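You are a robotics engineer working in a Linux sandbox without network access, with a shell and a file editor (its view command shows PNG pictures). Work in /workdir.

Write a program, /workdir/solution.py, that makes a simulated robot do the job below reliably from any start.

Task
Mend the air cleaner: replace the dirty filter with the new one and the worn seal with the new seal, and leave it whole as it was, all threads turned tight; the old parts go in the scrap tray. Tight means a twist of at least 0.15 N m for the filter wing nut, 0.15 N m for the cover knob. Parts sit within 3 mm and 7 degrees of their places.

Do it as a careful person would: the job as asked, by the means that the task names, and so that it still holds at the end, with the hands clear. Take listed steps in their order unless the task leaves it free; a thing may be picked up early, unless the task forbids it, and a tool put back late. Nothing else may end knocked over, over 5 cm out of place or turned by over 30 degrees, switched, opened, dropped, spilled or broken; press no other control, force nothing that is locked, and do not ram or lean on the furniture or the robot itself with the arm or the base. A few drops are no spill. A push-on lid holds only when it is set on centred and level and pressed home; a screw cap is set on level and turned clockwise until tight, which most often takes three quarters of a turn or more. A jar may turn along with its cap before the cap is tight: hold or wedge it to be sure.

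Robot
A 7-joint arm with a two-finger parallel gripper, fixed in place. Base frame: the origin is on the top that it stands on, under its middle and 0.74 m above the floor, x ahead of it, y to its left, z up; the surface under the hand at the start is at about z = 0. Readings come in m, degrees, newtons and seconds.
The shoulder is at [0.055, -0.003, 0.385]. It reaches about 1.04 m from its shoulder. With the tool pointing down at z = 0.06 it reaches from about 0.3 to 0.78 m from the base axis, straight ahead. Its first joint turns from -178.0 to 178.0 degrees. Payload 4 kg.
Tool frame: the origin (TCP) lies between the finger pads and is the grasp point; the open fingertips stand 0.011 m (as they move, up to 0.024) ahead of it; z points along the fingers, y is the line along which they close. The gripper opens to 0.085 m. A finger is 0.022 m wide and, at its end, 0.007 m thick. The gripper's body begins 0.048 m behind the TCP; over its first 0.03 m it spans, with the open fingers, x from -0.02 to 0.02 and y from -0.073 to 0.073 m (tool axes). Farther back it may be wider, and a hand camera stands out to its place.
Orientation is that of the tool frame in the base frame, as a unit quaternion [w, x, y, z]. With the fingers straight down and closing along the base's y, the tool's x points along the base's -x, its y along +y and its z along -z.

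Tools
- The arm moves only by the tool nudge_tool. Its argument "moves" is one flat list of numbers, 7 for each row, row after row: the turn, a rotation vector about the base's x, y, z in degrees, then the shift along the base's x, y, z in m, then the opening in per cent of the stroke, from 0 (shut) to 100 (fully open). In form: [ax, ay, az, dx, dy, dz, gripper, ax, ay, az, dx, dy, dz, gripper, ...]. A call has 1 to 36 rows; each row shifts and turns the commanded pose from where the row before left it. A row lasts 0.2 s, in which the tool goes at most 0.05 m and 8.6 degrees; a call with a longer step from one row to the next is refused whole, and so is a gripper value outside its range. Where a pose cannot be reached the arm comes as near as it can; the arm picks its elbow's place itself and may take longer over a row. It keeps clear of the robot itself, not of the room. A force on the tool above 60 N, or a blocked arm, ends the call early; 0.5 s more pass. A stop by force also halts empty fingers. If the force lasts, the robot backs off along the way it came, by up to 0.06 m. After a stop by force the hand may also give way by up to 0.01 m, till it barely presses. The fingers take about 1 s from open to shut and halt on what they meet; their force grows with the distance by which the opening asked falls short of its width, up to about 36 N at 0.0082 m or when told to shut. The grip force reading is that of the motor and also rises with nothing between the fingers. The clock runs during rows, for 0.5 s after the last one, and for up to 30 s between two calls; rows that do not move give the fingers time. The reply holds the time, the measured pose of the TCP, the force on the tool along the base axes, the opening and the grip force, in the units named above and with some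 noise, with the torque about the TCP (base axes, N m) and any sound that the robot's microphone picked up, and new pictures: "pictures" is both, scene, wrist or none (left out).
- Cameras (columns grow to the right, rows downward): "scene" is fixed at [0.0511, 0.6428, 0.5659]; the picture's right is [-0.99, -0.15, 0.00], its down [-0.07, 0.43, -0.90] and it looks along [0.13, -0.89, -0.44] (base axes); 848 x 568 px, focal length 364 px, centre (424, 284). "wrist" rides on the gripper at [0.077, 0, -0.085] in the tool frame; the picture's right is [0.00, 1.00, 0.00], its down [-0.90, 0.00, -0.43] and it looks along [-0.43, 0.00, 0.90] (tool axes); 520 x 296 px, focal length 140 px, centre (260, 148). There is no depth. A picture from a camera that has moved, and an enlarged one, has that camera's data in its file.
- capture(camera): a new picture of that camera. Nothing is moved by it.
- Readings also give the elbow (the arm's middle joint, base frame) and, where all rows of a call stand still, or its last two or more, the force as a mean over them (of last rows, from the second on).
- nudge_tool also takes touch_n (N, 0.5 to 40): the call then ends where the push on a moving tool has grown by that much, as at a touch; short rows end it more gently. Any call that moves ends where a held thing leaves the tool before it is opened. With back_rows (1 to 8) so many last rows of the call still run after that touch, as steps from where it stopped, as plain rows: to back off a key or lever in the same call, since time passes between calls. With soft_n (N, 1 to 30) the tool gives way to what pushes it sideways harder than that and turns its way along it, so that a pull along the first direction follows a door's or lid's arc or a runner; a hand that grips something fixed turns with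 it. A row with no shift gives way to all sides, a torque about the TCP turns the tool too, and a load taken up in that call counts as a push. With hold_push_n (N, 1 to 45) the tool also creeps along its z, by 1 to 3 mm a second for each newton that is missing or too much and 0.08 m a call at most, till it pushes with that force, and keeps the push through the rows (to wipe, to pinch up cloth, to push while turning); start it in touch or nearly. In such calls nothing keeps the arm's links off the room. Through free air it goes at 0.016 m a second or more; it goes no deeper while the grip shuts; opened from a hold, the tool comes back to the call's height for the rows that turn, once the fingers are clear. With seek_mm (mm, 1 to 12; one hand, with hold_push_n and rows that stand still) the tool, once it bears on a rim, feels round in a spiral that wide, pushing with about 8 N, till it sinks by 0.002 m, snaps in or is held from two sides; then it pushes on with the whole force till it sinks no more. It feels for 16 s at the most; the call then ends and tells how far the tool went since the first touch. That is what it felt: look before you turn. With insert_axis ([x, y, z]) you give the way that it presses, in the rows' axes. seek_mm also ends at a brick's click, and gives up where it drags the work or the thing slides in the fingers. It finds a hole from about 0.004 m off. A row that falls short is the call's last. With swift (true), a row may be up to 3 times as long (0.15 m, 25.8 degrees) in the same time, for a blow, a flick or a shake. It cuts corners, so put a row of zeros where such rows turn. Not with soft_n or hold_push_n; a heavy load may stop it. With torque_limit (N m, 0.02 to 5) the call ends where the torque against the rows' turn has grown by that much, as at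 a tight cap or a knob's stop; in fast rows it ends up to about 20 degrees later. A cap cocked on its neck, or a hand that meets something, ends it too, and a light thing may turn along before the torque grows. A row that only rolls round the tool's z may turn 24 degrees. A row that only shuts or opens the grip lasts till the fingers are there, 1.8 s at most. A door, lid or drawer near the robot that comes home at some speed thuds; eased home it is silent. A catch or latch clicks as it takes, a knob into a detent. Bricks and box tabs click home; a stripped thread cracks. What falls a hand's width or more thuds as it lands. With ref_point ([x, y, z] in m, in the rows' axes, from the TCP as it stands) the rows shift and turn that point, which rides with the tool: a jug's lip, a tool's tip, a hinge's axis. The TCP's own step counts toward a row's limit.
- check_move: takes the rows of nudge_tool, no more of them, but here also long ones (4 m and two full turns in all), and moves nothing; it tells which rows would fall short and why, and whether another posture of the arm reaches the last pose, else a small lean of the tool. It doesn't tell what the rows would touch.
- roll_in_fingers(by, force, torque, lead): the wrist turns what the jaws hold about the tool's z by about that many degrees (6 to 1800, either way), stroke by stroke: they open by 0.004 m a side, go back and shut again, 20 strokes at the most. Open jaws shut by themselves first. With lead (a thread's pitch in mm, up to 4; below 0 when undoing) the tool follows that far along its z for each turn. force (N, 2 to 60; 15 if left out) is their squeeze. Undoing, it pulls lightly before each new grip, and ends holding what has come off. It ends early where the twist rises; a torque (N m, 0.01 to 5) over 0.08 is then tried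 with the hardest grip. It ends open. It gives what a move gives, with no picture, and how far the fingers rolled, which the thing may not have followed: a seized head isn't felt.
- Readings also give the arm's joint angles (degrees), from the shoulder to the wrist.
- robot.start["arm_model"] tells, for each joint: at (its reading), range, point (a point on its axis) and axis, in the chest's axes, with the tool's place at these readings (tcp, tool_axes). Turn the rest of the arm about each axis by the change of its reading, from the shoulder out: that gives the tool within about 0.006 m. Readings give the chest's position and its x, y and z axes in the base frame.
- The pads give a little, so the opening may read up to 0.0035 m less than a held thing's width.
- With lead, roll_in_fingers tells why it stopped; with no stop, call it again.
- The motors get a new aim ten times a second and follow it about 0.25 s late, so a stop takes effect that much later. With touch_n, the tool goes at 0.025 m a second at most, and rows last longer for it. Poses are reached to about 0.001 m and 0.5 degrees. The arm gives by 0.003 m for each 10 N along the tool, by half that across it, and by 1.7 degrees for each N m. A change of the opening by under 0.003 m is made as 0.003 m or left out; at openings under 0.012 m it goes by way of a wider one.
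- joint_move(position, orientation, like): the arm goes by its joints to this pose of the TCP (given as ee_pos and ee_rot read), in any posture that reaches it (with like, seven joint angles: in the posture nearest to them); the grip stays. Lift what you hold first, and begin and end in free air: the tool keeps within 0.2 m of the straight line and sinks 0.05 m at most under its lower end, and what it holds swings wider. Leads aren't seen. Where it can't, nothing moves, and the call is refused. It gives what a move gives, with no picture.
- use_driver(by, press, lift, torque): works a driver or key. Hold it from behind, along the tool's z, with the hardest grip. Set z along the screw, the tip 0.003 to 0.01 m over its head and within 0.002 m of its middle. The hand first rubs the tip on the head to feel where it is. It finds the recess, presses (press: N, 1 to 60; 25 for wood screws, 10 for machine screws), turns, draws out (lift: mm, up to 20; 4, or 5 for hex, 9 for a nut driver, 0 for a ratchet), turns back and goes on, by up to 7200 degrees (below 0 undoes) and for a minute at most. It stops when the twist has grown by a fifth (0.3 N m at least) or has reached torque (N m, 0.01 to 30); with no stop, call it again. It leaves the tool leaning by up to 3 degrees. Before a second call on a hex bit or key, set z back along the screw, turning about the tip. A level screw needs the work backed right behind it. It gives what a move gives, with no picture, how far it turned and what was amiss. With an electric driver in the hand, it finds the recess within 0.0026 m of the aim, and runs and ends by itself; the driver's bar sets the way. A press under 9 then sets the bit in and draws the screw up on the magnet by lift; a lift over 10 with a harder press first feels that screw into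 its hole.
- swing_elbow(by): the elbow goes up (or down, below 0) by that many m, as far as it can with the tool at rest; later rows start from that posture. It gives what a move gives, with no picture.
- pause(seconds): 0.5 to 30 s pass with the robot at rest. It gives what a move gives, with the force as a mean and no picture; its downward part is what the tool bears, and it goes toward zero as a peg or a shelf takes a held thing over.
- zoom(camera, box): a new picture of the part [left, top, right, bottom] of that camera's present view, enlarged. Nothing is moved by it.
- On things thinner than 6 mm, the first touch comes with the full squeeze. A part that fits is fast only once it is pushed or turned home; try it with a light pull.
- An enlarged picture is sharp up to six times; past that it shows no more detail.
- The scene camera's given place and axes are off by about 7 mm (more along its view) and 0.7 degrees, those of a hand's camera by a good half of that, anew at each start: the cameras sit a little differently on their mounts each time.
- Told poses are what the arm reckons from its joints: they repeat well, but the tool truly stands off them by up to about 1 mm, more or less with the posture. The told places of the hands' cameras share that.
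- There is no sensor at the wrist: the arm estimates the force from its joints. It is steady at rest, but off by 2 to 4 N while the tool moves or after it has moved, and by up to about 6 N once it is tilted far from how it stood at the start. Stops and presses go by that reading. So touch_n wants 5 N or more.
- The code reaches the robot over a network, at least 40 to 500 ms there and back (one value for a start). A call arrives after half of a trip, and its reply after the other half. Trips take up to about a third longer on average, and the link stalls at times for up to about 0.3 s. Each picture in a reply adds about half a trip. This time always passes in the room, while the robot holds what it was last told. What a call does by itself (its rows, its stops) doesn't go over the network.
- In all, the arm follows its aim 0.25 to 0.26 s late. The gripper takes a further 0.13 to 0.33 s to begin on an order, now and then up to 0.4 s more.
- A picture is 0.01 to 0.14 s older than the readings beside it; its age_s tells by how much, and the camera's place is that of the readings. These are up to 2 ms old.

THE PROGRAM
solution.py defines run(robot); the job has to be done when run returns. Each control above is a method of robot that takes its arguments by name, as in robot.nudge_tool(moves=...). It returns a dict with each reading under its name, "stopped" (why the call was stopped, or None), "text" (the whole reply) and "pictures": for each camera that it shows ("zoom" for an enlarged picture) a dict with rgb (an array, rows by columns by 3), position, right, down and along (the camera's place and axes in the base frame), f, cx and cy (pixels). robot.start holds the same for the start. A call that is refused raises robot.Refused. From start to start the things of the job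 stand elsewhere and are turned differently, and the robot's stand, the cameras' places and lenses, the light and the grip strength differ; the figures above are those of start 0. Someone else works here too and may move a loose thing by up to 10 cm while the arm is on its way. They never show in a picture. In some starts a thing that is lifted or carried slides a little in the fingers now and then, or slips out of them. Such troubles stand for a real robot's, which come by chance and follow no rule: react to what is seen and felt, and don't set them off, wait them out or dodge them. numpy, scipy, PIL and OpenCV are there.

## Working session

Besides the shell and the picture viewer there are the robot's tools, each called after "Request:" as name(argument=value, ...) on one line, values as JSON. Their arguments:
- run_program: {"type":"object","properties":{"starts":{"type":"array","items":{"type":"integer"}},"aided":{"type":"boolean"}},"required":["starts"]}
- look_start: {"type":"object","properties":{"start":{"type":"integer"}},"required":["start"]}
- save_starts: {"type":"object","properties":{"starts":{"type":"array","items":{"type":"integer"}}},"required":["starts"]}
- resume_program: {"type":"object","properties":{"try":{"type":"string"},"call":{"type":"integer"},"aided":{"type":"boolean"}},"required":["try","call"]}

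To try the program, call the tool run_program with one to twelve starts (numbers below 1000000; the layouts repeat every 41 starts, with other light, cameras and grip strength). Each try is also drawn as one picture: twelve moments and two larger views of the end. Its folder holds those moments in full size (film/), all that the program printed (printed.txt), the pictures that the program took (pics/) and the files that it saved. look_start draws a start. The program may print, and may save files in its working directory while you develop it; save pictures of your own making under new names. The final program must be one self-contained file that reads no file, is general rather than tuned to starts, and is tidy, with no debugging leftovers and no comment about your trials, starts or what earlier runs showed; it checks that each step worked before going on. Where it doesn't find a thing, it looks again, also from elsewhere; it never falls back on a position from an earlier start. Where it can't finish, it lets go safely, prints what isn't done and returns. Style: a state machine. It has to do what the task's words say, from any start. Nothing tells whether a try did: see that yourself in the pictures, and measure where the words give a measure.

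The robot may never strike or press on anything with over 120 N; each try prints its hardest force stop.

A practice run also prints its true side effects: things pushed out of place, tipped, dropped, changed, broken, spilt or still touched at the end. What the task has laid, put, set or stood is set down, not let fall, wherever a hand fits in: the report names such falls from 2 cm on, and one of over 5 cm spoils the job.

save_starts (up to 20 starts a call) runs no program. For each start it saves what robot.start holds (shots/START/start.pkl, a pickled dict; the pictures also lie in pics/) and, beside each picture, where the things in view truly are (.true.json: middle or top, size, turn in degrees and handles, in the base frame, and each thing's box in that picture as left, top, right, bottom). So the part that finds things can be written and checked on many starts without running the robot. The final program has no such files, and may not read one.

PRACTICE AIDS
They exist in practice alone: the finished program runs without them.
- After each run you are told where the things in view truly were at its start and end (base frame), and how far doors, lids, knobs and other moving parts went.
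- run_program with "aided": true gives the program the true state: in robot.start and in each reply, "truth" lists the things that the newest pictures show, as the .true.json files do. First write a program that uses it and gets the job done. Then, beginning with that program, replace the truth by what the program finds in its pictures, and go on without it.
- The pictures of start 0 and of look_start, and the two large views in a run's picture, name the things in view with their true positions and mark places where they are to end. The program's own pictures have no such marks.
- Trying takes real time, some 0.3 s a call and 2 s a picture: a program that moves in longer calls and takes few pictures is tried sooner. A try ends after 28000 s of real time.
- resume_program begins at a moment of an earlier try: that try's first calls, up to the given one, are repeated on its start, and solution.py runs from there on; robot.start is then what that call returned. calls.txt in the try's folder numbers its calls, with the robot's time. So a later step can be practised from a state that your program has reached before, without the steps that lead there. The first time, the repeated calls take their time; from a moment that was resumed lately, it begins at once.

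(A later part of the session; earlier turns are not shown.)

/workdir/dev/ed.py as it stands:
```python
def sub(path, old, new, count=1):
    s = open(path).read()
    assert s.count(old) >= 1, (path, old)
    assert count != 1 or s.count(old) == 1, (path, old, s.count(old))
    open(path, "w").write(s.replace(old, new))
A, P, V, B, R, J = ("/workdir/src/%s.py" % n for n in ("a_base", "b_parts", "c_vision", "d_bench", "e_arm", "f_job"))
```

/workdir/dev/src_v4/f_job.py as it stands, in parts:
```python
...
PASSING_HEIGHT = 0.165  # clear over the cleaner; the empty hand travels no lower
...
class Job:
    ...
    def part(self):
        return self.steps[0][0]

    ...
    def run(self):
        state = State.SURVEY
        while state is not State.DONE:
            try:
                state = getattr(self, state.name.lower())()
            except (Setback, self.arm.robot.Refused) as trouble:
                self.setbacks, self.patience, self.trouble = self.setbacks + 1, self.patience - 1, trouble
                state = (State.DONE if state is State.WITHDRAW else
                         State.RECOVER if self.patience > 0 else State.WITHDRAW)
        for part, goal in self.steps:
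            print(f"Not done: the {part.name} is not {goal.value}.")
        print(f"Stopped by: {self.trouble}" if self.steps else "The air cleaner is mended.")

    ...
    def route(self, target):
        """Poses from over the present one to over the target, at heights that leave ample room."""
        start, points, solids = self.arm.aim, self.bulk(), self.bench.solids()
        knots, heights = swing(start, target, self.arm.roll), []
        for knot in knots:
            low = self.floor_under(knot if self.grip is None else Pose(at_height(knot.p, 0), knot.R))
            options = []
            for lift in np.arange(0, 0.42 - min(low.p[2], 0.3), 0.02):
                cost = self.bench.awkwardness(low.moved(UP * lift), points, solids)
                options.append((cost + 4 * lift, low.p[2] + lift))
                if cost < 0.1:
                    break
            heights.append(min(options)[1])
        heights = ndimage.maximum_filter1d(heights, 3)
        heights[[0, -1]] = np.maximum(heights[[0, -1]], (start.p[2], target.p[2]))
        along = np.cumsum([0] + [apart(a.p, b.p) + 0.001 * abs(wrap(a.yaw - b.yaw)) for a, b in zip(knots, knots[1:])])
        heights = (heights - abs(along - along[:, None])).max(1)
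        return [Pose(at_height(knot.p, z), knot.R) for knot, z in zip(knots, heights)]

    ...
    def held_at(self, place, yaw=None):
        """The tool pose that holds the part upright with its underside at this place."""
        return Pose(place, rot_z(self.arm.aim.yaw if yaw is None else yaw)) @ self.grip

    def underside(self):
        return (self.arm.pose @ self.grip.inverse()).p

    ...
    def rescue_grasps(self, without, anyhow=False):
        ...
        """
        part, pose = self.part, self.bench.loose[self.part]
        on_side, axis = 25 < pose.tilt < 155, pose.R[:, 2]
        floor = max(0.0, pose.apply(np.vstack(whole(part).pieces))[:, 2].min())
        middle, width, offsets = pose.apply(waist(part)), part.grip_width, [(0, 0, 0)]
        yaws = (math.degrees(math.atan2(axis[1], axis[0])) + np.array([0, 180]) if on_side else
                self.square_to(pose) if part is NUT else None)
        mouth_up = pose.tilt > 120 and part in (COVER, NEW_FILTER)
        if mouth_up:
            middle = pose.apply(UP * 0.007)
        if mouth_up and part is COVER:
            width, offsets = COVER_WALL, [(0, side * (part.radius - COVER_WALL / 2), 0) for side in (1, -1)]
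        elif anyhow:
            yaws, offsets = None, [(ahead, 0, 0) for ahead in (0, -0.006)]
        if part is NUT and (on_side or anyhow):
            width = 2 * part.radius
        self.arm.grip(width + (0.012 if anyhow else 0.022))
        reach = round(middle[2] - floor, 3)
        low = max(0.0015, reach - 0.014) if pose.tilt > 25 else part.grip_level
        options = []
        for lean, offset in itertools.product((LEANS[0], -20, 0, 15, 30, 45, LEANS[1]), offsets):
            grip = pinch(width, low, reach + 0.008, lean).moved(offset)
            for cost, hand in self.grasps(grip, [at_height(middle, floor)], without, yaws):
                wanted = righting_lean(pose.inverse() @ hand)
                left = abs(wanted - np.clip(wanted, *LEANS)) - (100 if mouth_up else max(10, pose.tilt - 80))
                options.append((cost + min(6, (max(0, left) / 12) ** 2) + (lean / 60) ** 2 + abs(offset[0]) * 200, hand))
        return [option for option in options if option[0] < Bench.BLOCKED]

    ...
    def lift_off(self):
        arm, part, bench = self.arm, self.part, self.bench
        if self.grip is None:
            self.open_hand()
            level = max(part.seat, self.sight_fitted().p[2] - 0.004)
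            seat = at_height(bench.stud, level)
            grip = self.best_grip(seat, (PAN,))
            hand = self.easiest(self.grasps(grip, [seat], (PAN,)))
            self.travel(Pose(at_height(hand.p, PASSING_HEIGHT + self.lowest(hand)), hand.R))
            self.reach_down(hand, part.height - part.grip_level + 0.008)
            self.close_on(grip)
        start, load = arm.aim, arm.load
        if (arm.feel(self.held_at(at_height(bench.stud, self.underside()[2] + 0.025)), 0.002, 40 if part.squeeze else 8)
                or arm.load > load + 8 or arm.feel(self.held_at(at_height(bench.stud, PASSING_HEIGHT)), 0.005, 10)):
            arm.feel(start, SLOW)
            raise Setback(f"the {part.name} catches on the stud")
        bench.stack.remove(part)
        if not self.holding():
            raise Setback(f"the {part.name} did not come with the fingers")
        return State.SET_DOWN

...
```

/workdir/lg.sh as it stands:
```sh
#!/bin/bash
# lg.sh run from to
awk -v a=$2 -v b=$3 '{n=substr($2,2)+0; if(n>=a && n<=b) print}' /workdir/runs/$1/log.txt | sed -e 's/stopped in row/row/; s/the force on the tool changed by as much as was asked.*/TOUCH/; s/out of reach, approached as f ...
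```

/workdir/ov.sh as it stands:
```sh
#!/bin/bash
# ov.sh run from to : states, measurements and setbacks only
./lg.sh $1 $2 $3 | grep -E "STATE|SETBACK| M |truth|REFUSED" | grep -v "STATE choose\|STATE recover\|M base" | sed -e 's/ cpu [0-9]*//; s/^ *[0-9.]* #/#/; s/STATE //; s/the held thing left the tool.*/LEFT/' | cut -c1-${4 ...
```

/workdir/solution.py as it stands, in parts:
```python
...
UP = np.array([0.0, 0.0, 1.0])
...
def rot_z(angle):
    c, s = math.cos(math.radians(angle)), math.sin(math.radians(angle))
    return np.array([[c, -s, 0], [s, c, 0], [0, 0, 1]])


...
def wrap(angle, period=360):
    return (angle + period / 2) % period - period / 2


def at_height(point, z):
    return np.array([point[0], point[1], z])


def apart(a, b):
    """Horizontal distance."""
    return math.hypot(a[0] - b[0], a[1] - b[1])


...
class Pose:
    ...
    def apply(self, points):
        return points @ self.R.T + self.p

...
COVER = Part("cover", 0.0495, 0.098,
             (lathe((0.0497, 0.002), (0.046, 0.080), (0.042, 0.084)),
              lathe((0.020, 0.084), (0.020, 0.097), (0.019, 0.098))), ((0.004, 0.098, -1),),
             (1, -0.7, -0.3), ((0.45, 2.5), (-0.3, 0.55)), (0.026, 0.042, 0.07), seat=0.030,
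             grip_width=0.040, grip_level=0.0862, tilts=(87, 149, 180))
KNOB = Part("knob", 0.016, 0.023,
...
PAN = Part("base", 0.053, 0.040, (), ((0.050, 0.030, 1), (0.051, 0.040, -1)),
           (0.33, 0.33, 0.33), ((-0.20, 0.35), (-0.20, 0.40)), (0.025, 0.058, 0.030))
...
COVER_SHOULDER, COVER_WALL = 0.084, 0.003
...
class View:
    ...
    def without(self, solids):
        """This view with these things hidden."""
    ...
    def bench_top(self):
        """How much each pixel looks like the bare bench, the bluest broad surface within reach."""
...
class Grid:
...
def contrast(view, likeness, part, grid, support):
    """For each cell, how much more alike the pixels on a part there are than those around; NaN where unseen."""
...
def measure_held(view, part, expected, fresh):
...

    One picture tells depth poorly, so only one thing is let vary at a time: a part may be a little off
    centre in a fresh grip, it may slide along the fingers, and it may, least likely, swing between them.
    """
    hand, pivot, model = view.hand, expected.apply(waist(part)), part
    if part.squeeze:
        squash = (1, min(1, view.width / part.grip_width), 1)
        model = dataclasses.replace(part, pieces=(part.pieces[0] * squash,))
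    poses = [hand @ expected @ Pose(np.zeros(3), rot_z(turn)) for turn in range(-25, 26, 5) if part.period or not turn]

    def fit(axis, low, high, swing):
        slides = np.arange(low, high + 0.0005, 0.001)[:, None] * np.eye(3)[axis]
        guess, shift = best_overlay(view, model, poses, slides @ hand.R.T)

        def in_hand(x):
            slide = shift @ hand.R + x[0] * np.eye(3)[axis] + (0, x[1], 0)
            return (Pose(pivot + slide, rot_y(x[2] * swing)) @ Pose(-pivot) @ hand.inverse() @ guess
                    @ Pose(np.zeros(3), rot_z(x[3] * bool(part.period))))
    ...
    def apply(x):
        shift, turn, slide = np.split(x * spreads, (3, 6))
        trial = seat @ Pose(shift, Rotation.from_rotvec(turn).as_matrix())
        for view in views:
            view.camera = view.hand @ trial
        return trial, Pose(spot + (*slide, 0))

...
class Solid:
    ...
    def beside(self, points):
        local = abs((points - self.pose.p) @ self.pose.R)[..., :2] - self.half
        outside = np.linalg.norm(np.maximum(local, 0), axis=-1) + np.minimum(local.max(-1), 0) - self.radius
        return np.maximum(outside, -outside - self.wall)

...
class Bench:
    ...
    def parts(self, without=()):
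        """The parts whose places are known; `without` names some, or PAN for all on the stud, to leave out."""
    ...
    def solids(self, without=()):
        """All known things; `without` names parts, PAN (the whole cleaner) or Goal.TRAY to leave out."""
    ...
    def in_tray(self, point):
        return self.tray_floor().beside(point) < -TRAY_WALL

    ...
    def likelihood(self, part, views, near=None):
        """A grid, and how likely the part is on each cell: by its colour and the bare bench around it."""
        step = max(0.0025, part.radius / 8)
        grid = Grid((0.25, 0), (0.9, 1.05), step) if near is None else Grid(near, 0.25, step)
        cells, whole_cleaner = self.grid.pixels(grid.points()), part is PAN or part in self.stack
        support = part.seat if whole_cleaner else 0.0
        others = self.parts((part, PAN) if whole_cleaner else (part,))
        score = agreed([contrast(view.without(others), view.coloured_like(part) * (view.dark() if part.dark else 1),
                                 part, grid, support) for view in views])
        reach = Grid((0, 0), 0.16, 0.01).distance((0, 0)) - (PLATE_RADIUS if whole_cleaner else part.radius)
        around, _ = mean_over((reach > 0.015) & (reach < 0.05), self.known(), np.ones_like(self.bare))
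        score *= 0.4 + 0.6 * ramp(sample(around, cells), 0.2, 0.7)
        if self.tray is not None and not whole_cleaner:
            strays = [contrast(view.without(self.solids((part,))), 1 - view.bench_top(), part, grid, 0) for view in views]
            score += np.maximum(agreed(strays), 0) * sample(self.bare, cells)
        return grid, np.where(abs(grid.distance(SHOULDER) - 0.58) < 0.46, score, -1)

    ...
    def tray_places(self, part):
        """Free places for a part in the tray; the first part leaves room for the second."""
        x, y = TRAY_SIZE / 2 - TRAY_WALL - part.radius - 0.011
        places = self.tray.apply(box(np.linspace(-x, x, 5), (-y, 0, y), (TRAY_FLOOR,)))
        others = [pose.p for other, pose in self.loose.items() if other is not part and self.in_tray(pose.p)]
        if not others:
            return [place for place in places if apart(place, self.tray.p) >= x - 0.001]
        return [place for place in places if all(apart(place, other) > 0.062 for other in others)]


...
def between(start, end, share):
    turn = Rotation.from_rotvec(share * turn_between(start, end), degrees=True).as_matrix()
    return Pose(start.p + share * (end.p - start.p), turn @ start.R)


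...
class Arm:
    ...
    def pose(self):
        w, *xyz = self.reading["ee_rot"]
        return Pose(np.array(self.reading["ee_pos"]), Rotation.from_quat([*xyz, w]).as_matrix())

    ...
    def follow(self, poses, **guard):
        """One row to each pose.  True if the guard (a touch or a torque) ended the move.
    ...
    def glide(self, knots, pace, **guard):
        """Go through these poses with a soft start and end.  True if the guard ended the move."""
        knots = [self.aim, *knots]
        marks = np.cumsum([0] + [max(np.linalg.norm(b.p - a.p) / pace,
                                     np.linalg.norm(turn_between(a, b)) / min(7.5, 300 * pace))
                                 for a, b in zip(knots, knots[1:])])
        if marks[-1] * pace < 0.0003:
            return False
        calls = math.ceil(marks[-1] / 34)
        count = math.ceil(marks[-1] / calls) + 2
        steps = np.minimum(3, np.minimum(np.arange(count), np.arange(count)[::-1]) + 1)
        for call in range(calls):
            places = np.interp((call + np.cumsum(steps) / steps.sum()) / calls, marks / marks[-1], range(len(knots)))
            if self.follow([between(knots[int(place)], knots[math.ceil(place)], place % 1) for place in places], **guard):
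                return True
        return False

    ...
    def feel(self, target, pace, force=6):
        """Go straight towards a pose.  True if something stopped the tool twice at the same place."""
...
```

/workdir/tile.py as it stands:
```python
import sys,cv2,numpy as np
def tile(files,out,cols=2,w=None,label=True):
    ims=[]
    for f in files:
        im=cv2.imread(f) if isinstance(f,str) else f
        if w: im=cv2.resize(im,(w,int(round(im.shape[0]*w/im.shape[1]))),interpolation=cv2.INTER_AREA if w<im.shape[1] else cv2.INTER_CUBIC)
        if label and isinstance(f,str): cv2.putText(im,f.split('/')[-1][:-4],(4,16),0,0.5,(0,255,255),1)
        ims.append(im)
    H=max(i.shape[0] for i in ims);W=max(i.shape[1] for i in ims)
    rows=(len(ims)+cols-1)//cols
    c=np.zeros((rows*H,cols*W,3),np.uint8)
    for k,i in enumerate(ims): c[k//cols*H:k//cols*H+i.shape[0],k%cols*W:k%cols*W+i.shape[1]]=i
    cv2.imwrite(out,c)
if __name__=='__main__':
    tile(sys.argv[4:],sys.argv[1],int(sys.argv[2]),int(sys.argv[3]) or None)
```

```bash
cd /workdir/dev && cat > p7.py <<'E'
from ed import *
sub(P, "tilts=(87, 149, 180))", "tilts=(92.5, 149, 180))")
sub(V, """    poses = [hand @ expected @ Pose(np.zeros(3), rot_z(turn)) for turn in range(-25, 26, 5) if part.period or not turn]
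""", """    turns = range(-25, 26, 5) if part.period else [0]
    poses = [hand @ expected @ Pose(np.zeros(3), rot_z(turn)) for turn in turns]
""")
sub(B, """            strays = [contrast(view.without(self.solids((part,))), 1 - view.bench_top(), part, grid, 0) for view in views]
""", """            others = self.solids((part,))
            strays = [contrast(view.without(others), 1 - view.bench_top(), part, grid, 0) for view in views]
""")
sub(B, """        others = [pose.p for other, pose in self.loose.items() if other is not part and self.in_tray(pose.p)]
        if not others:
            return [place for place in places if apart(place, self.tray.p) >= x - 0.001]
        return [place for place in places if all(apart(place, other) > 0.062 for other in others)]
""", """        others = [solid for solid in self.parts((part, PAN)) if self.in_tray(solid.pose.p)]
        if not others:
            return [place for place in places if apart(place, self.tray.p) >= x - 0.001]
        gaps = np.min([other.beside(places) for other in others], 0) - part.radius
        return list(places[gaps >= min(0.01, gaps.max() - 0.002)])
""")
sub(R, """            places = np.interp((call + np.cumsum(steps) / steps.sum()) / calls, marks / marks[-1], range(len(knots)))
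            if self.follow([between(knots[int(place)], knots[math.ceil(place)], place % 1) for place in places], **guard):
                return True
""", """            shares = (call + np.cumsum(steps) / steps.sum()) / calls
            poses = [between(knots[int(place)], knots[math.ceil(place)], place % 1)
                     for place in np.interp(shares, marks / marks[-1], range(len(knots)))]
            if self.follow(poses, **guard):
                return True
""")
sub(J, """        along = np.cumsum([0] + [apart(a.p, b.p) + 0.001 * abs(wrap(a.yaw - b.yaw)) for a, b in zip(knots, knots[1:])])
""", """        along = np.cumsum([0] + [apart(a.p, b.p) + 0.001 * abs(wrap(a.yaw - b.yaw))
                                 for a, b in zip(knots, knots[1:])])
""")
sub(J, """                options.append((cost + min(6, (max(0, left) / 12) ** 2) + (lean / 60) ** 2 + abs(offset[0]) * 200, hand))
""", """                cost += min(6, (max(0, left) / 12) ** 2) + (lean / 60) ** 2 + abs(offset[0]) * 200
                options.append((cost, hand))
""")
sub(J, """        if mouth_up:
            middle = pose.apply(UP * 0.007)
""", """        if mouth_up:
            middle = pose.apply(UP * 0.007)
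        elif part is COVER and pose.tilt > 60:
            middle = pose.apply(UP * (COVER_SHOULDER + 0.018))
""")
sub(J, """        start, load = arm.aim, arm.load
        if (arm.feel(self.held_at(at_height(bench.stud, self.underside()[2] + 0.025)), 0.002, 40 if part.squeeze else 8)
                or arm.load > load + 8 or arm.feel(self.held_at(at_height(bench.stud, PASSING_HEIGHT)), 0.005, 10)):
""", """        start, load = arm.aim, arm.load
        freed, clear = (self.held_at(at_height(bench.stud, z)) for z in (self.underside()[2] + 0.025, PASSING_HEIGHT))
        if arm.feel(freed, 0.002, 40 if part.squeeze else 8) or arm.load > load + 8 or arm.feel(clear, 0.005, 10):
""")
sub(J, """            except (Setback, self.arm.robot.Refused) as trouble:
""", """            except (Setback, ValueError, cv2.error, self.arm.robot.Refused) as trouble:
""")
E
python p7.py && cd .. && grep -n "held_at" src/f_job.py | head -3 && ./build.sh dev && echo "NDROPS = (2,)" >> solution.py && awk 'length>120' src/*.py
```

```text
369:    def held_at(self, place, yaw=None):
588:        freed, clear = (self.held_at(at_height(bench.stud, z)) for z in (self.underside()[2] + 0.025, PASSING_HEIGHT))
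642:        arm.settle(self.held_at(place + UP * 0.03))
2100 solution.py
```

Request:
run_program(starts=[200,201,202,203,204,217,218,219,220,221,222,223], aided=true)

```text
start 200: the program ran to its end; ended at 1394 s after 723 calls; force stops 0; side effects: none; picture: runs/048_start200/film.png
truly, at the start (base frame, m): air cleaner base middle [0.407, -0.005, 0.069], turned -93.0 degrees; new seal middle [0.181, 0.11, 0.005], turned 82.0 degrees; new filter middle [0.031, -0.257, 0.024], turned -75.0 degrees; air cleaner cover middle [0.407, -0.005, 0.079], turned -93.0 degrees; cover knob middle [0.407, -0.005, 0.139], turned -93.0 degrees; scrap tray top [0.516, 0.205, 0.004], turned -135.0 degrees; air cleaner leaflet middle [0.636, -0.144, 0.133], turned -143.0 degrees
truly, at the end (base frame, m): air cleaner base middle [0.409, -0.005, 0.069], turned -93.0 degrees; air cleaner cover middle [0.409, -0.006, 0.079], turned -85.0 degrees; cover knob middle [0.409, -0.005, 0.139], turned 57.0 degrees; dirty filter middle [0.547, 0.236, 0.028], turned -82.0 degrees; worn seal middle [0.497, 0.186, 0.009], turned -27.0 degrees; scrap tray top [0.516, 0.205, 0.004], turned -135.0 degrees; air cleaner leaflet middle [0.638, -0.147, 0.133], turned -144.0 degrees; scrap tray middle [0.516, 0.205, 0.015], turned -135.0 degrees
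t220 #106 set_down knob - FORCED DROP: the held thing left the tool
t397 #211 lift_off cover - r 15: the held thing left the tool; the comm
t833 #441 fit new filter - FORCED DROP: the held thing left the tool
t1138 #591 pick_up cover - the fingers missed the cover
The air cleaner is mended.

start 201: the program ran to its end; ended at 1245 s after 691 calls; force stops 0; side effects: none; picture: runs/048_start201/film.png
truly, at the start (base frame, m): air cleaner base middle [0.402, -0.27, 0.069], turned 3.0 degrees; new seal middle [0.666, -0.476, 0.005], turned -13.0 degrees; new filter middle [0.707, -0.354, 0.024], turned -78.0 degrees; air cleaner cover middle [0.402, -0.27, 0.079], turned 3.0 degrees; cover knob middle [0.402, -0.27, 0.139], turned 3.0 degrees; scrap tray top [0.29, -0.049, 0.004], turned -45.0 degrees; scrap tray middle [0.29, -0.049, 0.015], turned -45.0 degrees
truly, at the end (base frame, m): air cleaner base middle [0.402, -0.27, 0.069], turned 3.0 degrees; air cleaner cover middle [0.403, -0.27, 0.079], turned 2.0 degrees; cover knob middle [0.402, -0.27, 0.139], turned 121.0 degrees; dirty filter middle [0.324, -0.083, 0.028], turned 9.0 degrees; worn seal middle [0.275, -0.03, 0.009], turned 3.0 degrees; scrap tray top [0.29, -0.049, 0.004], turned -45.0 degrees; scrap tray middle [0.29, -0.049, 0.015], turned -45.0 degrees
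t578 #315 fit new seal - FORCED DROP: the held thing left the tool
t616 #347 fit new filter - FORCED DROP: the held thing left the tool
t647 #374 pick_up new filter - the fingers missed the new filter
t1026 #588 fit knob - the thread of the knob does not take
The air cleaner is mended.

start 202: the program ran to its end; ended at 1387 s after 805 calls; force stops 1, the hardest at 67 N; side effects: none; picture: runs/048_start202/film.png
truly, at the start (base frame, m): air cleaner base middle [0.543, -0.399, 0.069], turned -53.0 degrees; new seal middle [0.776, -0.289, 0.005], turned -73.0 degrees; new filter middle [0.612, -0.29, 0.024], turned -139.0 degrees; air cleaner cover middle [0.543, -0.399, 0.079], turned -53.0 degrees; cover knob middle [0.543, -0.399, 0.139], turned -53.0 degrees; scrap tray top [0.325, -0.085, 0.004], turned -45.0 degrees; scrap tray middle [0.325, -0.085, 0.015], turned -45.0 degrees; air cleaner leaflet middle [0.612, 0.023, 0.133], turned -51.0 degrees
truly, at the end (base frame, m): air cleaner base middle [0.543, -0.399, 0.069], turned -53.0 degrees; air cleaner cover middle [0.544, -0.399, 0.079], turned -35.0 degrees; cover knob middle [0.543, -0.399, 0.139], turned 103.0 degrees; dirty filter middle [0.37, -0.101, 0.028], turned -47.0 degrees; worn seal middle [0.353, -0.369, 0.005], turned 72.0 degrees; scrap tray top [0.325, -0.085, 0.004], turned -45.0 degrees
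t260 #135 lift_off cover - r 9: the held thing left the tool; the comma
t585 #311 set_down worn seal - FORCED DROP: the held thing left the tool
t748 #419 fit wing nut - r 4: the held thing left the tool; the comma
t957 #524 pick_up cover - the fingers are stopped on their way round t
t983 #547 pick_up cover - the fingers are stopped on their way round t
t1018 #575 pick_up cover - r 4: the force on the tool passed its limit 
... 8 setbacks
The air cleaner is mended.

start 203: the program ran to its end; ended at 1101 s after 588 calls; force stops 0; side effects: none; picture: runs/048_start203/film.png
truly, at the start (base frame, m): air cleaner base middle [0.513, -0.196, 0.069], turned -85.0 degrees; new seal middle [0.646, -0.291, 0.005], turned 168.0 degrees; new filter middle [0.42, -0.423, 0.024], turned -81.0 degrees; air cleaner cover middle [0.513, -0.196, 0.079], turned -85.0 degrees; cover knob middle [0.513, -0.196, 0.139], turned -85.0 degrees; scrap tray top [0.325, -0.014, 0.004], turned -45.0 degrees
truly, at the end (base frame, m): air cleaner base middle [0.513, -0.196, 0.069], turned -70.0 degrees; new seal middle [0.646, -0.291, 0.005], turned 168.0 degrees; new filter middle [0.42, -0.423, 0.024], turned -81.0 degrees; air cleaner cover middle [0.541, -0.38, 0.049], turned -100.0 degrees; filter wing nut middle [0.206, -0.338, 0.007], turned -66.0 degrees; cover knob middle [0.35, -0.22, 0.012], turned -15.0 degrees; dirty filter middle [0.513, -0.196, 0.064], turned -70.0 degrees; scrap tray top [0.325, -0.014, 0.004], turned -45.0 degrees
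t435 #214 lift_off wing nut - the wing nut catches on the stud
t481 #244 set_down wing nut - r 15: the held thing left the tool; the comm
t733 #368 rescue wing nut - r 6: the held thing left the tool; the comma
t767 #390 rescue wing nut - r 3: the held thing left the tool; the comma
t804 #413 rescue wing nut - r 6: the held thing left the tool; the comma
t839 #436 rescue wing nut - r 4: the held thing left the tool; the comma
... 11 setbacks
Not done: the wing nut is not set aside.
Stopped by: stopped in row 8: the held thing left the tool; the commanded pose is now the measured one

start 204: the program ran to its end; ended at 1082 s after 586 calls; force stops 0; side effects: none; picture: runs/048_start204/film.png
truly, at the start (base frame, m): air cleaner base middle [0.496, -0.276, 0.069], turned 19.0 degrees; new seal middle [0.619, -0.502, 0.005], turned -87.0 degrees; new filter middle [0.649, -0.386, 0.024], turned 169.0 degrees; air cleaner cover middle [0.496, -0.276, 0.079], turned 19.0 degrees; cover knob middle [0.496, -0.276, 0.139], turned 19.0 degrees; scrap tray top [0.361, -0.05, 0.004], turned -45.0 degrees; scrap tray middle [0.361, -0.05, 0.015], turned -45.0 degrees
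truly, at the end (base frame, m): air cleaner base middle [0.496, -0.276, 0.069], turned 19.0 degrees; air cleaner cover middle [0.496, -0.277, 0.079], turned 17.0 degrees; cover knob middle [0.496, -0.276, 0.139], turned 147.0 degrees; dirty filter middle [0.406, -0.066, 0.028], turned 40.0 degrees; worn seal middle [0.324, -0.012, 0.009], turned 3.0 degrees; scrap tray top [0.361, -0.049, 0.004], turned -45.0 degrees; scrap tray middle [0.361, -0.049, 0.015], turned -45.0 degrees
t243 #130 lift_off cover - FORCED DROP: the held thing left the tool
t556 #305 check worn seal - the worn seal is not where it was set down
t898 #487 fit cover - FORCED DROP: the held thing left the tool
The air cleaner is mended.

start 217: the program ran to its end; ended at 1243 s after 645 calls; force stops 0; side effects: none; picture: runs/048_start217/film.png
truly, at the start (base frame, m): air cleaner base middle [0.517, -0.158, 0.069], turned -13.0 degrees; new seal middle [0.805, -0.316, 0.005], turned 143.0 degrees; new filter middle [0.678, -0.287, 0.024], turned -162.0 degrees; air cleaner cover middle [0.517, -0.158, 0.079], turned -13.0 degrees; cover knob middle [0.517, -0.158, 0.139], turned -13.0 degrees; scrap tray top [0.325, -0.014, 0.004], turned -45.0 degrees
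truly, at the end (base frame, m): air cleaner base middle [0.516, -0.159, 0.069], turned -13.0 degrees; air cleaner cover middle [0.515, -0.159, 0.079], turned -75.0 degrees; cover knob middle [0.516, -0.159, 0.139], turned 115.0 degrees; dirty filter middle [0.373, -0.032, 0.028], turned 19.0 degrees; worn seal middle [0.309, 0.004, 0.009], turned -38.0 degrees; scrap tray top [0.325, -0.014, 0.004], turned -45.0 degrees; scrap tray middle [0.325, -0.014, 0.015], turned -45.0 degrees; air cleaner leaflet middle [0.733, 0.058, 0.133], turned -51.0 degrees
t487 #235 lift_off dirty filter - FORCED DROP: the held thing left the tool
t945 #478 pick_up cover - the fingers missed the cover
t982 #509 fit cover - FORCED DROP: the held thing left the tool
The air cleaner is mended.

start 218: the program ran to its end; ended at 2104 s after 929 calls; force stops 0; side effects: none; picture: runs/048_start218/film.png
truly, at the start (base frame, m): air cleaner base middle [0.481, -0.261, 0.069], turned -44.0 degrees; new seal middle [0.758, -0.559, 0.005], turned -173.0 degrees; new filter middle [0.663, -0.318, 0.024], turned 69.0 degrees; air cleaner cover middle [0.481, -0.261, 0.079], turned -44.0 degrees; cover knob middle [0.481, -0.261, 0.139], turned -44.0 degrees; scrap tray top [0.361, -0.049, 0.004], turned -45.0 degrees; scrap tray middle [0.361, -0.049, 0.015], turned -45.0 degrees; oil bottle middle [0.378, 0.499, 0.109], turned -57.0 degrees
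truly, at the end (base frame, m): air cleaner base middle [0.478, -0.259, 0.069], turned -44.0 degrees; air cleaner cover middle [0.478, -0.26, 0.079], turned -51.0 degrees; cover knob middle [0.478, -0.259, 0.139], turned 112.0 degrees; dirty filter middle [0.407, -0.065, 0.028], turned -23.0 degrees; worn seal middle [0.342, -0.03, 0.009], turned -93.0 degrees; scrap tray top [0.361, -0.049, 0.004], turned -45.0 degrees; scrap tray middle [0.361, -0.049, 0.015], turned -45.0 degrees
t294 #130 lift_off cover - the cover catches on the stud
t344 #160 set_down cover - FORCED DROP: the held thing left the tool
t878 #401 fit new filter - FORCED DROP: the held thing left the tool
The air cleaner is mended.

start 219: the program ran to its end; ended at 1114 s after 600 calls; force stops 0; side effects: none; picture: runs/048_start219/film.png
truly, at the start (base frame, m): air cleaner base middle [0.208, 0.575, 0.069], turned -73.0 degrees; new seal middle [0.18, 0.264, 0.005], turned 163.0 degrees; new filter middle [0.321, 0.394, 0.024], turned -129.0 degrees; air cleaner cover middle [0.208, 0.575, 0.079], turned -73.0 degrees; cover knob middle [0.208, 0.575, 0.139], turned -73.0 degrees; scrap tray top [0.22, 0.81, 0.004], turned -90.0 degrees
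truly, at the end (base frame, m): air cleaner base middle [0.208, 0.574, 0.069], turned -73.0 degrees; air cleaner cover middle [0.208, 0.575, 0.079], turned -70.0 degrees; cover knob middle [0.208, 0.574, 0.139], turned 70.0 degrees; dirty filter middle [0.203, 0.766, 0.028], turned -69.0 degrees; worn seal middle [0.224, 0.836, 0.009], turned -69.0 degrees; scrap tray top [0.22, 0.81, 0.004], turned -90.0 degrees; scrap tray middle [0.22, 0.81, 0.015], turned -90.0 degrees; air cleaner leaflet middle [0.571, 0.59, 0.133], turned -95.0 degrees
t520 #278 set_down worn seal - FORCED DROP: the held thing left the tool
t920 #501 fit cover - FORCED DROP: the held thing left the tool
The air cleaner is mended.

start 220: the program ran to its end; ended at 1221 s after 634 calls; force stops 0; side effects: none; picture: runs/048_start220/film.png
truly, at the start (base frame, m): air cleaner base middle [0.461, 0.201, 0.069], turned -7.0 degrees; new seal middle [0.737, 0.04, 0.005], turned 6.0 degrees; new filter middle [0.705, 0.166, 0.024], turned -125.0 degrees; air cleaner cover middle [0.461, 0.201, 0.079], turned -7.0 degrees; cover knob middle [0.461, 0.201, 0.139], turned -7.0 degrees; scrap tray top [0.19, 0.22, 0.004], turned 0.0 degrees
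truly, at the end (base frame, m): air cleaner base middle [0.459, 0.199, 0.069], turned -7.0 degrees; air cleaner cover middle [0.46, 0.2, 0.079], turned -9.0 degrees; cover knob middle [0.459, 0.199, 0.139], turned 106.0 degrees; dirty filter middle [0.228, 0.24, 0.028], turned 34.0 degrees; worn seal middle [0.164, 0.217, 0.009], turned -29.0 degrees; scrap tray top [0.19, 0.22, 0.004], turned 0.0 degrees; scrap tray middle [0.19, 0.22, 0.015], turned 0.0 degrees; air cleaner leaflet middle [0.382, 0.488, 0.133], turned -18.0 degrees
t490 #237 set_down dirty filter - FORCED DROP: the held thing left the tool
t696 #371 fit new filter - FORCED DROP: the held thing left the tool
t1009 #531 fit knob - the thread of the knob does not take
The air cleaner is mended.

start 221: the program ran to its end; ended at 1145 s after 567 calls; force stops 0; side effects: none; picture: runs/048_start221/film.png
truly, at the start (base frame, m): air cleaner base middle [0.461, 0.258, 0.069], turned 82.0 degrees; new seal middle [0.61, 0.116, 0.005], turned 134.0 degrees; new filter middle [0.637, 0.317, 0.024], turned -2.0 degrees; air cleaner cover middle [0.461, 0.258, 0.079], turned 82.0 degrees; cover knob middle [0.461, 0.258, 0.139], turned 82.0 degrees; scrap tray top [0.19, 0.22, 0.004], turned 0.0 degrees; oil bottle middle [-0.185, 0.62, 0.109], turned -12.0 degrees; scrap tray middle [0.19, 0.22, 0.015], turned 0.0 degrees; air cleaner leaflet middle [0.502, 0.513, 0.133], turned 1.0 degrees
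truly, at the end (base frame, m): air cleaner base middle [0.461, 0.258, 0.069], turned 82.0 degrees; air cleaner cover middle [0.461, 0.259, 0.079], turned 82.0 degrees; cover knob middle [0.461, 0.258, 0.139], turned -149.0 degrees; dirty filter middle [0.237, 0.239, 0.028], turned 100.0 degrees; worn seal middle [0.167, 0.22, 0.009], turned 51.0 degrees; scrap tray top [0.19, 0.22, 0.004], turned 0.0 degrees; scrap tray middle [0.19, 0.22, 0.015], turned 0.0 degrees; air cleaner leaflet middle [0.502, 0.513, 0.133], turned 1.0 degrees
t550 #270 set_down worn seal - FORCED DROP: the held thing left the tool
t720 #372 fit wing nut - FORCED DROP: the held thing left the tool
The air cleaner is mended.

start 222: the program ran to its end; ended at 1087 s after 566 calls; force stops 0; side effects: none; picture: runs/048_start222/film.png
truly, at the start (base frame, m): air cleaner base middle [0.169, -0.408, 0.069], turned -100.0 degrees; new seal middle [0.025, -0.493, 0.005], turned -121.0 degrees; new filter middle [0.213, -0.709, 0.024], turned -43.0 degrees; air cleaner cover middle [0.169, -0.408, 0.079], turned -100.0 degrees; cover knob middle [0.169, -0.408, 0.139], turned -100.0 degrees; scrap tray top [0.22, -0.19, 0.004], turned -90.0 degrees; scrap tray middle [0.22, -0.19, 0.015], turned -90.0 degrees
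truly, at the end (base frame, m): air cleaner base middle [0.169, -0.408, 0.069], turned -101.0 degrees; air cleaner cover middle [0.169, -0.408, 0.079], turned -103.0 degrees; cover knob middle [0.169, -0.408, 0.139], turned 17.0 degrees; dirty filter middle [0.24, -0.237, 0.028], turned -108.0 degrees; worn seal middle [0.22, -0.166, 0.009], turned -116.0 degrees; scrap tray top [0.22, -0.19, 0.004], turned -90.0 degrees; scrap tray middle [0.22, -0.19, 0.015], turned -90.0 degrees; air cleaner leaflet middle [0.442, -0.483, 0.133], turned -86.0 degrees
t652 #343 fit new filter - FORCED DROP: the held thing left the tool
t896 #467 fit cover - FORCED DROP: the held thing left the tool
The air cleaner is mended.

start 223: the program ran to its end; ended at 2291 s after 1189 calls; force stops 1, the hardest at 60 N; side effects: ac knob on the floor; picture: runs/048_start223/film.png
truly, at the start (base frame, m): air cleaner base middle [0.567, -0.257, 0.069], turned -95.0 degrees; new seal middle [0.712, -0.591, 0.005], turned 127.0 degrees; new filter middle [0.826, -0.41, 0.024], turned 40.0 degrees; air cleaner cover middle [0.567, -0.257, 0.079], turned -95.0 degrees; cover knob middle [0.567, -0.257, 0.139], turned -95.0 degrees; scrap tray top [0.396, -0.085, 0.004], turned -45.0 degrees; scrap tray middle [0.396, -0.085, 0.015], turned -45.0 degrees; air cleaner leaflet middle [0.714, 0.018, 0.133], turned -61.0 degrees
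truly, at the end (base frame, m): air cleaner base middle [0.567, -0.257, 0.069], turned -95.0 degrees; new seal middle [0.712, -0.591, 0.005], turned 127.0 degrees; new filter middle [0.826, -0.41, 0.024], turned 40.0 degrees; air cleaner cover middle [0.567, -0.257, 0.079], turned -95.0 degrees; scrap tray top [0.396, -0.085, 0.004], turned -45.0 degrees
t230 #104 set_down knob - FORCED DROP: the held thing left the tool
t276 #131 rescue knob - the fingers missed the knob
t491 #237 rescue knob - the fingers missed the knob
t705 #348 rescue knob - the fingers missed the knob
t955 #477 rescue knob - the fingers missed the knob
t1181 #599 rescue knob - the fingers missed the knob
... 12 setbacks
Not done: the knob is not set aside.
Stopped by: the knob is not to be found
```

```bash
cd /workdir && ./ov.sh 048_start202 305 345 150; echo; ./ov.sh 048_start202 505 640 150
```

```text
#306 set_down worn seal
#311 SETBACK set_down Setback FORCED DROP: LEFT
#312 truth [0.351, -0.319, 0.099] 32 [0.078, 0.121] stud [ 0.5427 -0.3992 0. ]
#314 find worn seal
#318 M spot worn seal [345.0 -162.9] 0.50 [534.8 -47.9] 0.35 [310.5 -131.3] 0.32 TRUE [0.351, -0.319, 0.099]
#322 M fallen worn seal mid [325.3 -172.8 53.0] tilt 90 sure 0.42 levels [4.0 30.0] TRUE [25.7 -146.2 46.0] tilt 32
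#326 M fallen worn seal mid [337.8 -176.1 23.0] tilt 90 sure 0.34 levels [0.0 4.0 30.0] TRUE [13.2 -142.9 76.0] tilt 32
#330 M fallen worn seal mid [561.3 -45.2 5.0] tilt 0 sure 0.00 levels [0.0] TRUE [-210.3 -273.8 94.0] tilt 32
#334 M fallen worn seal mid [292.5 -136.5 53.3] tilt 98 sure 0.56 levels [4.0 30.0] TRUE [58.5 -182.5 45.7] tilt 32
#338 M fallen worn seal mid [270.5 -121.7 23.0] tilt 90 sure 0.24 levels [0.0 4.0 30.0] TRUE [80.5 -197.3 76.0] tilt 32
#338 look_ahead new seal
#341 pick_up new seal

#506 M twist 0.38 wound 2206
#506 check wing nut
#512 M wing nut [542.7 -399.2 88.0] d[-0.2 0.3] yaw 33 sure 0.71 TRUE [0.3 0.2 -0.5] tilt 0
#512 M wing nut [542.5 -399.7 95.0] d[-0.4 -0.2] yaw 33 sure 0.49 TRUE [0.5 0.7 -7.5] tilt 0
#512 look_ahead cover
#515 pick_up cover
#521 M cover [360.4 -300.3 0.0] d[-0.1 0.1] yaw -1 sure 0.89 TRUE [-0.4 0.3 0.0] tilt 0
#524 SETBACK pick_up Setback the fingers are stopped on their way round the cover
#525 truth [0.363, -0.3, 0.049] 0 [0.0, 0.098] stud [ 0.543 -0.3994 0. ]
#527 find cover
#531 M spot cover [357.9 -302.8] 1.78 [555.9 -73.9] 0.72 [395.0 -284.3] 0.53 TRUE [0.363, -0.3, 0.049]
#534 M fallen cover mid [363.0 -300.3 49.0] tilt 0 sure 0.94 levels [0.0] TRUE [0.0 0.3 0.0] tilt 0
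#534 look_ahead cover
#538 pick_up cover
#544 M cover [362.7 -300.2 0.0] d[-0.3 0.1] yaw 3 sure 0.89 TRUE [0.3 0.2 0.0] tilt 0
#547 SETBACK pick_up Setback the fingers are stopped on their way round the cover
#548 truth [0.365, -0.301, 0.049] 0 [0.0, 0.098] stud [ 0.5432 -0.3994 0. ]
#550 find cover
#555 M spot cover [360.2 -302.7] 1.80 [558.2 -80.0] 0.71 [397.3 -284.2] 0.53 TRUE [0.365, -0.301, 0.049]
#558 M fallen cover mid [365.1 -300.7 49.0] tilt 0 sure 0.92 levels [0.0] TRUE [-0.1 -0.3 0.0] tilt 0
#558 look_ahead cover
#562 pick_up cover
#569 M cover [365.5 -300.8 0.0] d[0.4 -0.1] yaw -1 sure 0.92 TRUE [-0.5 -0.2 0.0] tilt 0
#575 SETBACK pick_up Setback row 4: the force on the tool passed its limit at 67 N (the readings are from after the stop); the commanded pose is now t
#576 truth [0.398, -0.277, 0.049] 0 [0.0, 0.098] stud [ 0.543 -0.3995 0. ]
#578 find cover
#583 M spot cover [405.9 -271.7] 2.00 [554.4 -73.7] 0.69 [585.4 -110.8] 0.47 TRUE [0.402, -0.272, 0.049]
#587 M fallen cover mid [402.0 -272.1 49.0] tilt 0 sure 0.97 levels [0.0] TRUE [0.0 0.1 0.0] tilt 0
#587 look_ahead cover
#591 pick_up cover
#592 rescue cover
#600 lay_aside cover
#608 find cover
#613 M spot cover [413.7 -266.3] 2.00 [630.3 -161.1] 0.59 [252.8 -507.6] 0.50 TRUE [0.411, -0.27, 0.049]
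#617 M fallen cover mid [410.8 -269.8 49.0] tilt 0 sure 0.95 levels [0.0] TRUE [0.2 -0.2 0.0] tilt 0
#617 look_ahead cover
#621 pick_up cover
#627 M cover [411.1 -269.7 0.0] d[0.3 0.0] yaw -1 sure 0.97 TRUE [-0.1 -0.3 0.0] tilt 0
#632 M held cover d[0.4 -0.0 0.0] pitch 0.0 sure 0.94 TRUE [0.4 0.0 0.4] tilt 0
#632 fit cover
#636 SETBACK fit Setback row 4: LEFT
#637 truth [0.385, -0.289, 0.049] 0 [0.0, 0.098] stud [ 0.5431 -0.3991 0. ]
#638 find cover
```

```bash
cd /workdir && ./ov.sh 048_start203 160 400 150
```

```text
#207 lift_off wing nut
#214 SETBACK lift_off Setback the wing nut catches on the stud
#215 truth [0.513, -0.196, 0.104] 0 [0.095, 0.112] stud [ 0.5129 -0.1957 0. ]
#217 find wing nut
#221 M wing nut [511.7 -196.0 88.0] d[-1.1 -0.3] yaw 62 sure 0.57 TRUE [1.3 -0.0 7.5] tilt 0
#221 M wing nut [512.3 -195.8 95.0] d[-0.6 -0.1] yaw 62 sure 0.80 TRUE [0.7 -0.2 0.5] tilt 0
#221 look_ahead wing nut
#225 unscrew wing nut
#231 M wing nut [511.7 -195.8 88.0] d[-1.3 0.2] yaw 62 sure 0.63 TRUE [1.3 -0.2 7.5] tilt 0
#231 M wing nut [512.3 -195.7 95.0] d[-0.7 0.4] yaw 62 sure 0.71 TRUE [0.7 -0.3 0.5] tilt 0
#238 lift_off wing nut
#240 set_down wing nut
#244 SETBACK set_down Setback row 15: LEFT
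#245 truth [0.388, -0.225, 0.007] 131 [-0.006, 0.02] stud [ 0.513 -0.1963 0. ]
#247 find wing nut
#251 M spot wing nut [391.4 -225.4] 1.96 [628.9 -67.9] 0.59 [341.4 -100.4] 0.48 TRUE [0.388, -0.225, 0.007]
#255 M fallen wing nut mid [387.5 -224.9 6.9] tilt 131 sure 0.58 levels [0.0] TRUE [0.5 -0.1 0.1] tilt 131
#260 M fallen wing nut mid [386.8 -225.6 6.9] tilt 131 sure 0.76 levels [0.0] TRUE [1.2 0.6 0.1] tilt 131
#260 rescue wing nut
#271 lay_aside wing nut
#283 find wing nut
#288 M spot wing nut [255.0 -290.0] 1.94 [352.5 -100.0] 0.59 [380.0 -75.0] 0.47 TRUE [0.257, -0.29, 0.007]
#292 M fallen wing nut mid [256.8 -290.2 6.9] tilt 131 sure 0.56 levels [0.0] TRUE [0.2 0.2 0.1] tilt 131
#296 M fallen wing nut mid [256.2 -290.1 6.9] tilt 131 sure 0.78 levels [0.0] TRUE [0.8 0.1 0.1] tilt 131
#296 rescue wing nut
#304 lay_aside wing nut
#316 find wing nut
#320 M spot wing nut [240.0 -292.5] 1.93 [347.5 -100.0] 0.58 [280.0 -55.0] 0.54 TRUE [0.237, -0.292, 0.007]
#323 M fallen wing nut mid [235.9 -292.2 6.9] tilt 131 sure 0.87 levels [0.0] TRUE [1.1 0.2 0.1] tilt 131
#323 rescue wing nut
#334 lay_aside wing nut
#345 find wing nut
#349 M spot wing nut [235.0 -300.0] 1.95 [350.0 -100.0] 0.62 [377.5 -77.5] 0.43 TRUE [0.233, -0.301, 0.007]
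#352 M fallen wing nut mid [232.6 -301.3 6.9] tilt 131 sure 0.59 levels [0.0] TRUE [0.4 0.3 0.1] tilt 131
#356 M fallen wing nut mid [233.0 -301.2 6.9] tilt 131 sure 0.60 levels [0.0] TRUE [-0.0 0.2 0.1] tilt 131
#356 rescue wing nut
#368 SETBACK rescue Setback row 6: LEFT
#369 truth [0.229, -0.308, 0.007] 131 [-0.006, 0.02] stud [ 0.513 -0.1963 0. ]
#371 find wing nut
#375 M spot wing nut [231.3 -306.3] 1.95 [273.8 -48.8] 0.60 [353.8 -98.8] 0.59 TRUE [0.229, -0.308, 0.007]
#379 M fallen wing nut mid [228.0 -307.7 6.9] tilt 131 sure 0.69 levels [0.0] TRUE [1.0 -0.3 0.1] tilt 131
#379 rescue wing nut
#390 SETBACK rescue Setback row 3: LEFT
#391 truth [0.226, -0.311, 0.008] 141 [-0.005, 0.02] stud [ 0.513 -0.1963 0. ]
#393 find wing nut
#398 M spot wing nut [229.3 -309.0] 1.95 [354.3 -99.0] 0.65 [274.3 -54.0] 0.51 TRUE [0.226, -0.31, 0.007]
```

```bash
cd /workdir && ./lg.sh 048_start202 303 314; ./lg.sh 048_start202 520 525; ./lg.sh 048_start202 569 576;  python tile.py view/a.jpg 3 500 runs/048_start202/s0318.jpg runs/048_start202/m0322* runs/048_start202/m0334* runs/048_start202/m0521* runs/048_start202/m0569* runs/048_start202/s0583.jpg
```

```text
 565.7 #303 n 6 {'tn': 6} [538.0 -395.2 56.1] yaw -39.7 lean 40.3 F [-0.4, 0.9, 2.3] T 0.15 w 65.9 ff 0 j -1 -1 -29 2 
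 567.3 #304 n 1 [538.0 -395.1 56.3] yaw -39.7 lean 40.3 F [-0.7, 0.9, 2.9] T 0.11 w 44.5 ff 27 j -1 -1 -29 2 
 570.9 #305 n 15 {'tn': 40} [537.7 -395.0 82.6] yaw -39.6 lean 40.0 F [-1.1, 0.6, 0.2] T 0.06 w 44.5 ff 27 j -1 -1 -26 2 
 576.3 #306 n 24 {'tn': 10} [537.6 -395.5 191.7] yaw -39.6 lean 40.0 F [-1.6, 1.8, 1.0] T 0.01 w 44.5 ff 27 j -1 -2 -11 2 
 576.3 #306 STATE set_down worn seal cpu 13
 576.3 #307 P [283.8 -89.7 29.7] rel 77 lean 40 cost 2.60
 578.2 #308 n 3 [537.6 -395.3 198.8] yaw -39.6 lean 40.0 F [0.6, 1.3, 1.5] T -0.05 w 44.5 ff 27 j -1 -2 -10 2 
 583.2 #310 n 24 [312.0 -283.4 169.4] yaw -48.2 lean 1.1 F [-1.0, 3.5, 0.4] T 0.14 w 35.5 ff 0 j 1 -2 29 2 FORCED DROP: the held thing left the tool 
 583.2 #310 text time: 583.2 | ee_pos: [0.312, -0.2834, 0.1694] | ee_rot: [0.003, 0.913, -0.408, 0.009] | force: [-1.0, 3.5, 0.4] | mean force: [-0.92, 3.64, 0.29] | torq
 584.8 #311 . pause 0 {'seconds': 1} [312.0 -283.4 169.4] yaw -48.2 lean 1.1 F [-0.9, 3.8, 0.3] T 0.14 w 35.5 ff 0 j 1 -2 29 2 
 584.8 #311 SETBACK set_down Setback FORCED DROP: the held thing left the tool
 584.8 #312 truth [0.351, -0.319, 0.099] 32 [0.078, 0.121] stud [ 0.5427 -0.3992 0. ]
 584.8 #312 STATE recover worn seal cpu 14
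 586.5 #313 n 1 [312.0 -283.4 169.4] yaw -48.2 lean 1.1 F [-0.9, 3.7, 0.0] T 0.13 w 76.5 ff 0 j 1 -2 29 2 
 587.6 #314 n 3 [312.1 -283.2 179.4] yaw -48.2 lean 1.1 F [0.3, 3.4, 0.1] T -0.07 w 76.5 ff 0 j 2 -2 31 2 
 587.6 #314 STATE choose worn seal cpu 14
 587.6 #314 STATE find worn seal cpu 14
 951.4 #520 n 4 [360.6 -300.3 171.2] yaw -44.9 lean -0.1 F [-1.4, 2.3, 0.4] T 0.15 w 64.8 ff 0 j -7 7 37 -6 
 951.4 #521 M cover [360.4 -300.3 0.0] d[-0.1 0.1] yaw -1 sure 0.89 TRUE [-0.4 0.3 0.0] tilt 0
 953.6 #522 n 7 [360.1 -300.1 128.4] yaw -44.9 lean -0.1 F [-2.1, 2.6, 0.2] T 0.17 w 64.8 ff 0 j -6 7 30 -7 
 955.4 #523 n 6 {'tn': 6} [360.4 -300.8 114.1] yaw -44.9 lean 0.0 F [-2.4, 0.7, 0.7] T 0.11 w 64.8 ff 1 j -5 8 28 -7 row 6: TOUCH
 956.9 #524 n 5 {'tn': 6} [360.4 -300.1 113.3] yaw -45.0 lean 0.0 F [-1.3, 3.3, 2.1] T 0.18 w 64.8 ff 0 j -5 8 28 -7 row 4: TOUCH
 956.9 #524 SETBACK pick_up Setback the fingers are stopped on their way round the cover
 956.9 #525 truth [0.363, -0.3, 0.049] 0 [0.0, 0.098] stud [ 0.543 -0.3994 0. ]
 956.9 #525 STATE recover cover cpu 22
1004.8 #569 M cover [365.5 -300.8 0.0] d[0.4 -0.1] yaw -1 sure 0.92 TRUE [-0.5 -0.2 0.0] tilt 0
1007.0 #570 n 7 [364.8 -300.6 128.7] yaw -44.3 lean 0.1 F [0.1, 1.1, 0.4] T 0.16 w 64.8 ff 0 j -6 7 30 -6 
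1008.2 #571 n 3 [365.3 -300.4 129.5] yaw -44.7 lean -0.1 F [-0.5, 2.2, 1.5] T 0.17 w 64.8 ff 0 j -6 7 31 -6 
1010.2 #572 n 6 {'tn': 6} [366.0 -301.7 112.5] yaw -44.7 lean -0.1 F [-1.3, 1.7, 1.3] T 0.0 w 64.8 ff 0 j -5 7 28 -7 row 6: TOUCH
1011.6 #573 n 4 {'tn': 6} [365.4 -300.9 112.0] yaw -44.8 lean 0.0 F [-2.5, 0.8, 4.7] T 0.16 w 65.6 ff 2 j -5 7 28 -7 
1017.2 #574 n 1 [367.4 -301.4 116.8] yaw -44.7 lean 0.5 F [0.9, 1.6, 15.6] T 0.11 w 47.2 ff 32 j -4 8 28 -7 
1018.5 #575 n 4 [365.3 -299.7 119.4] yaw -44.5 lean 0.1 F [0.1, 2.4, -1.2] T 0.13 w 19.2 ff 0 j -5 7 29 -7 row 4: the force on the tool passed its limit at 67 N (the read
1018.5 #575 SETBACK pick_up Setback row 4: the force on the tool passed its limit at 67 N (the readings are from after the stop); the commanded pose is now the measured o
1018.5 #576 truth [0.398, -0.277, 0.049] 0 [0.0, 0.098] stud [ 0.543 -0.3995 0. ]
1018.5 #576 STATE recover cover cpu 26
```

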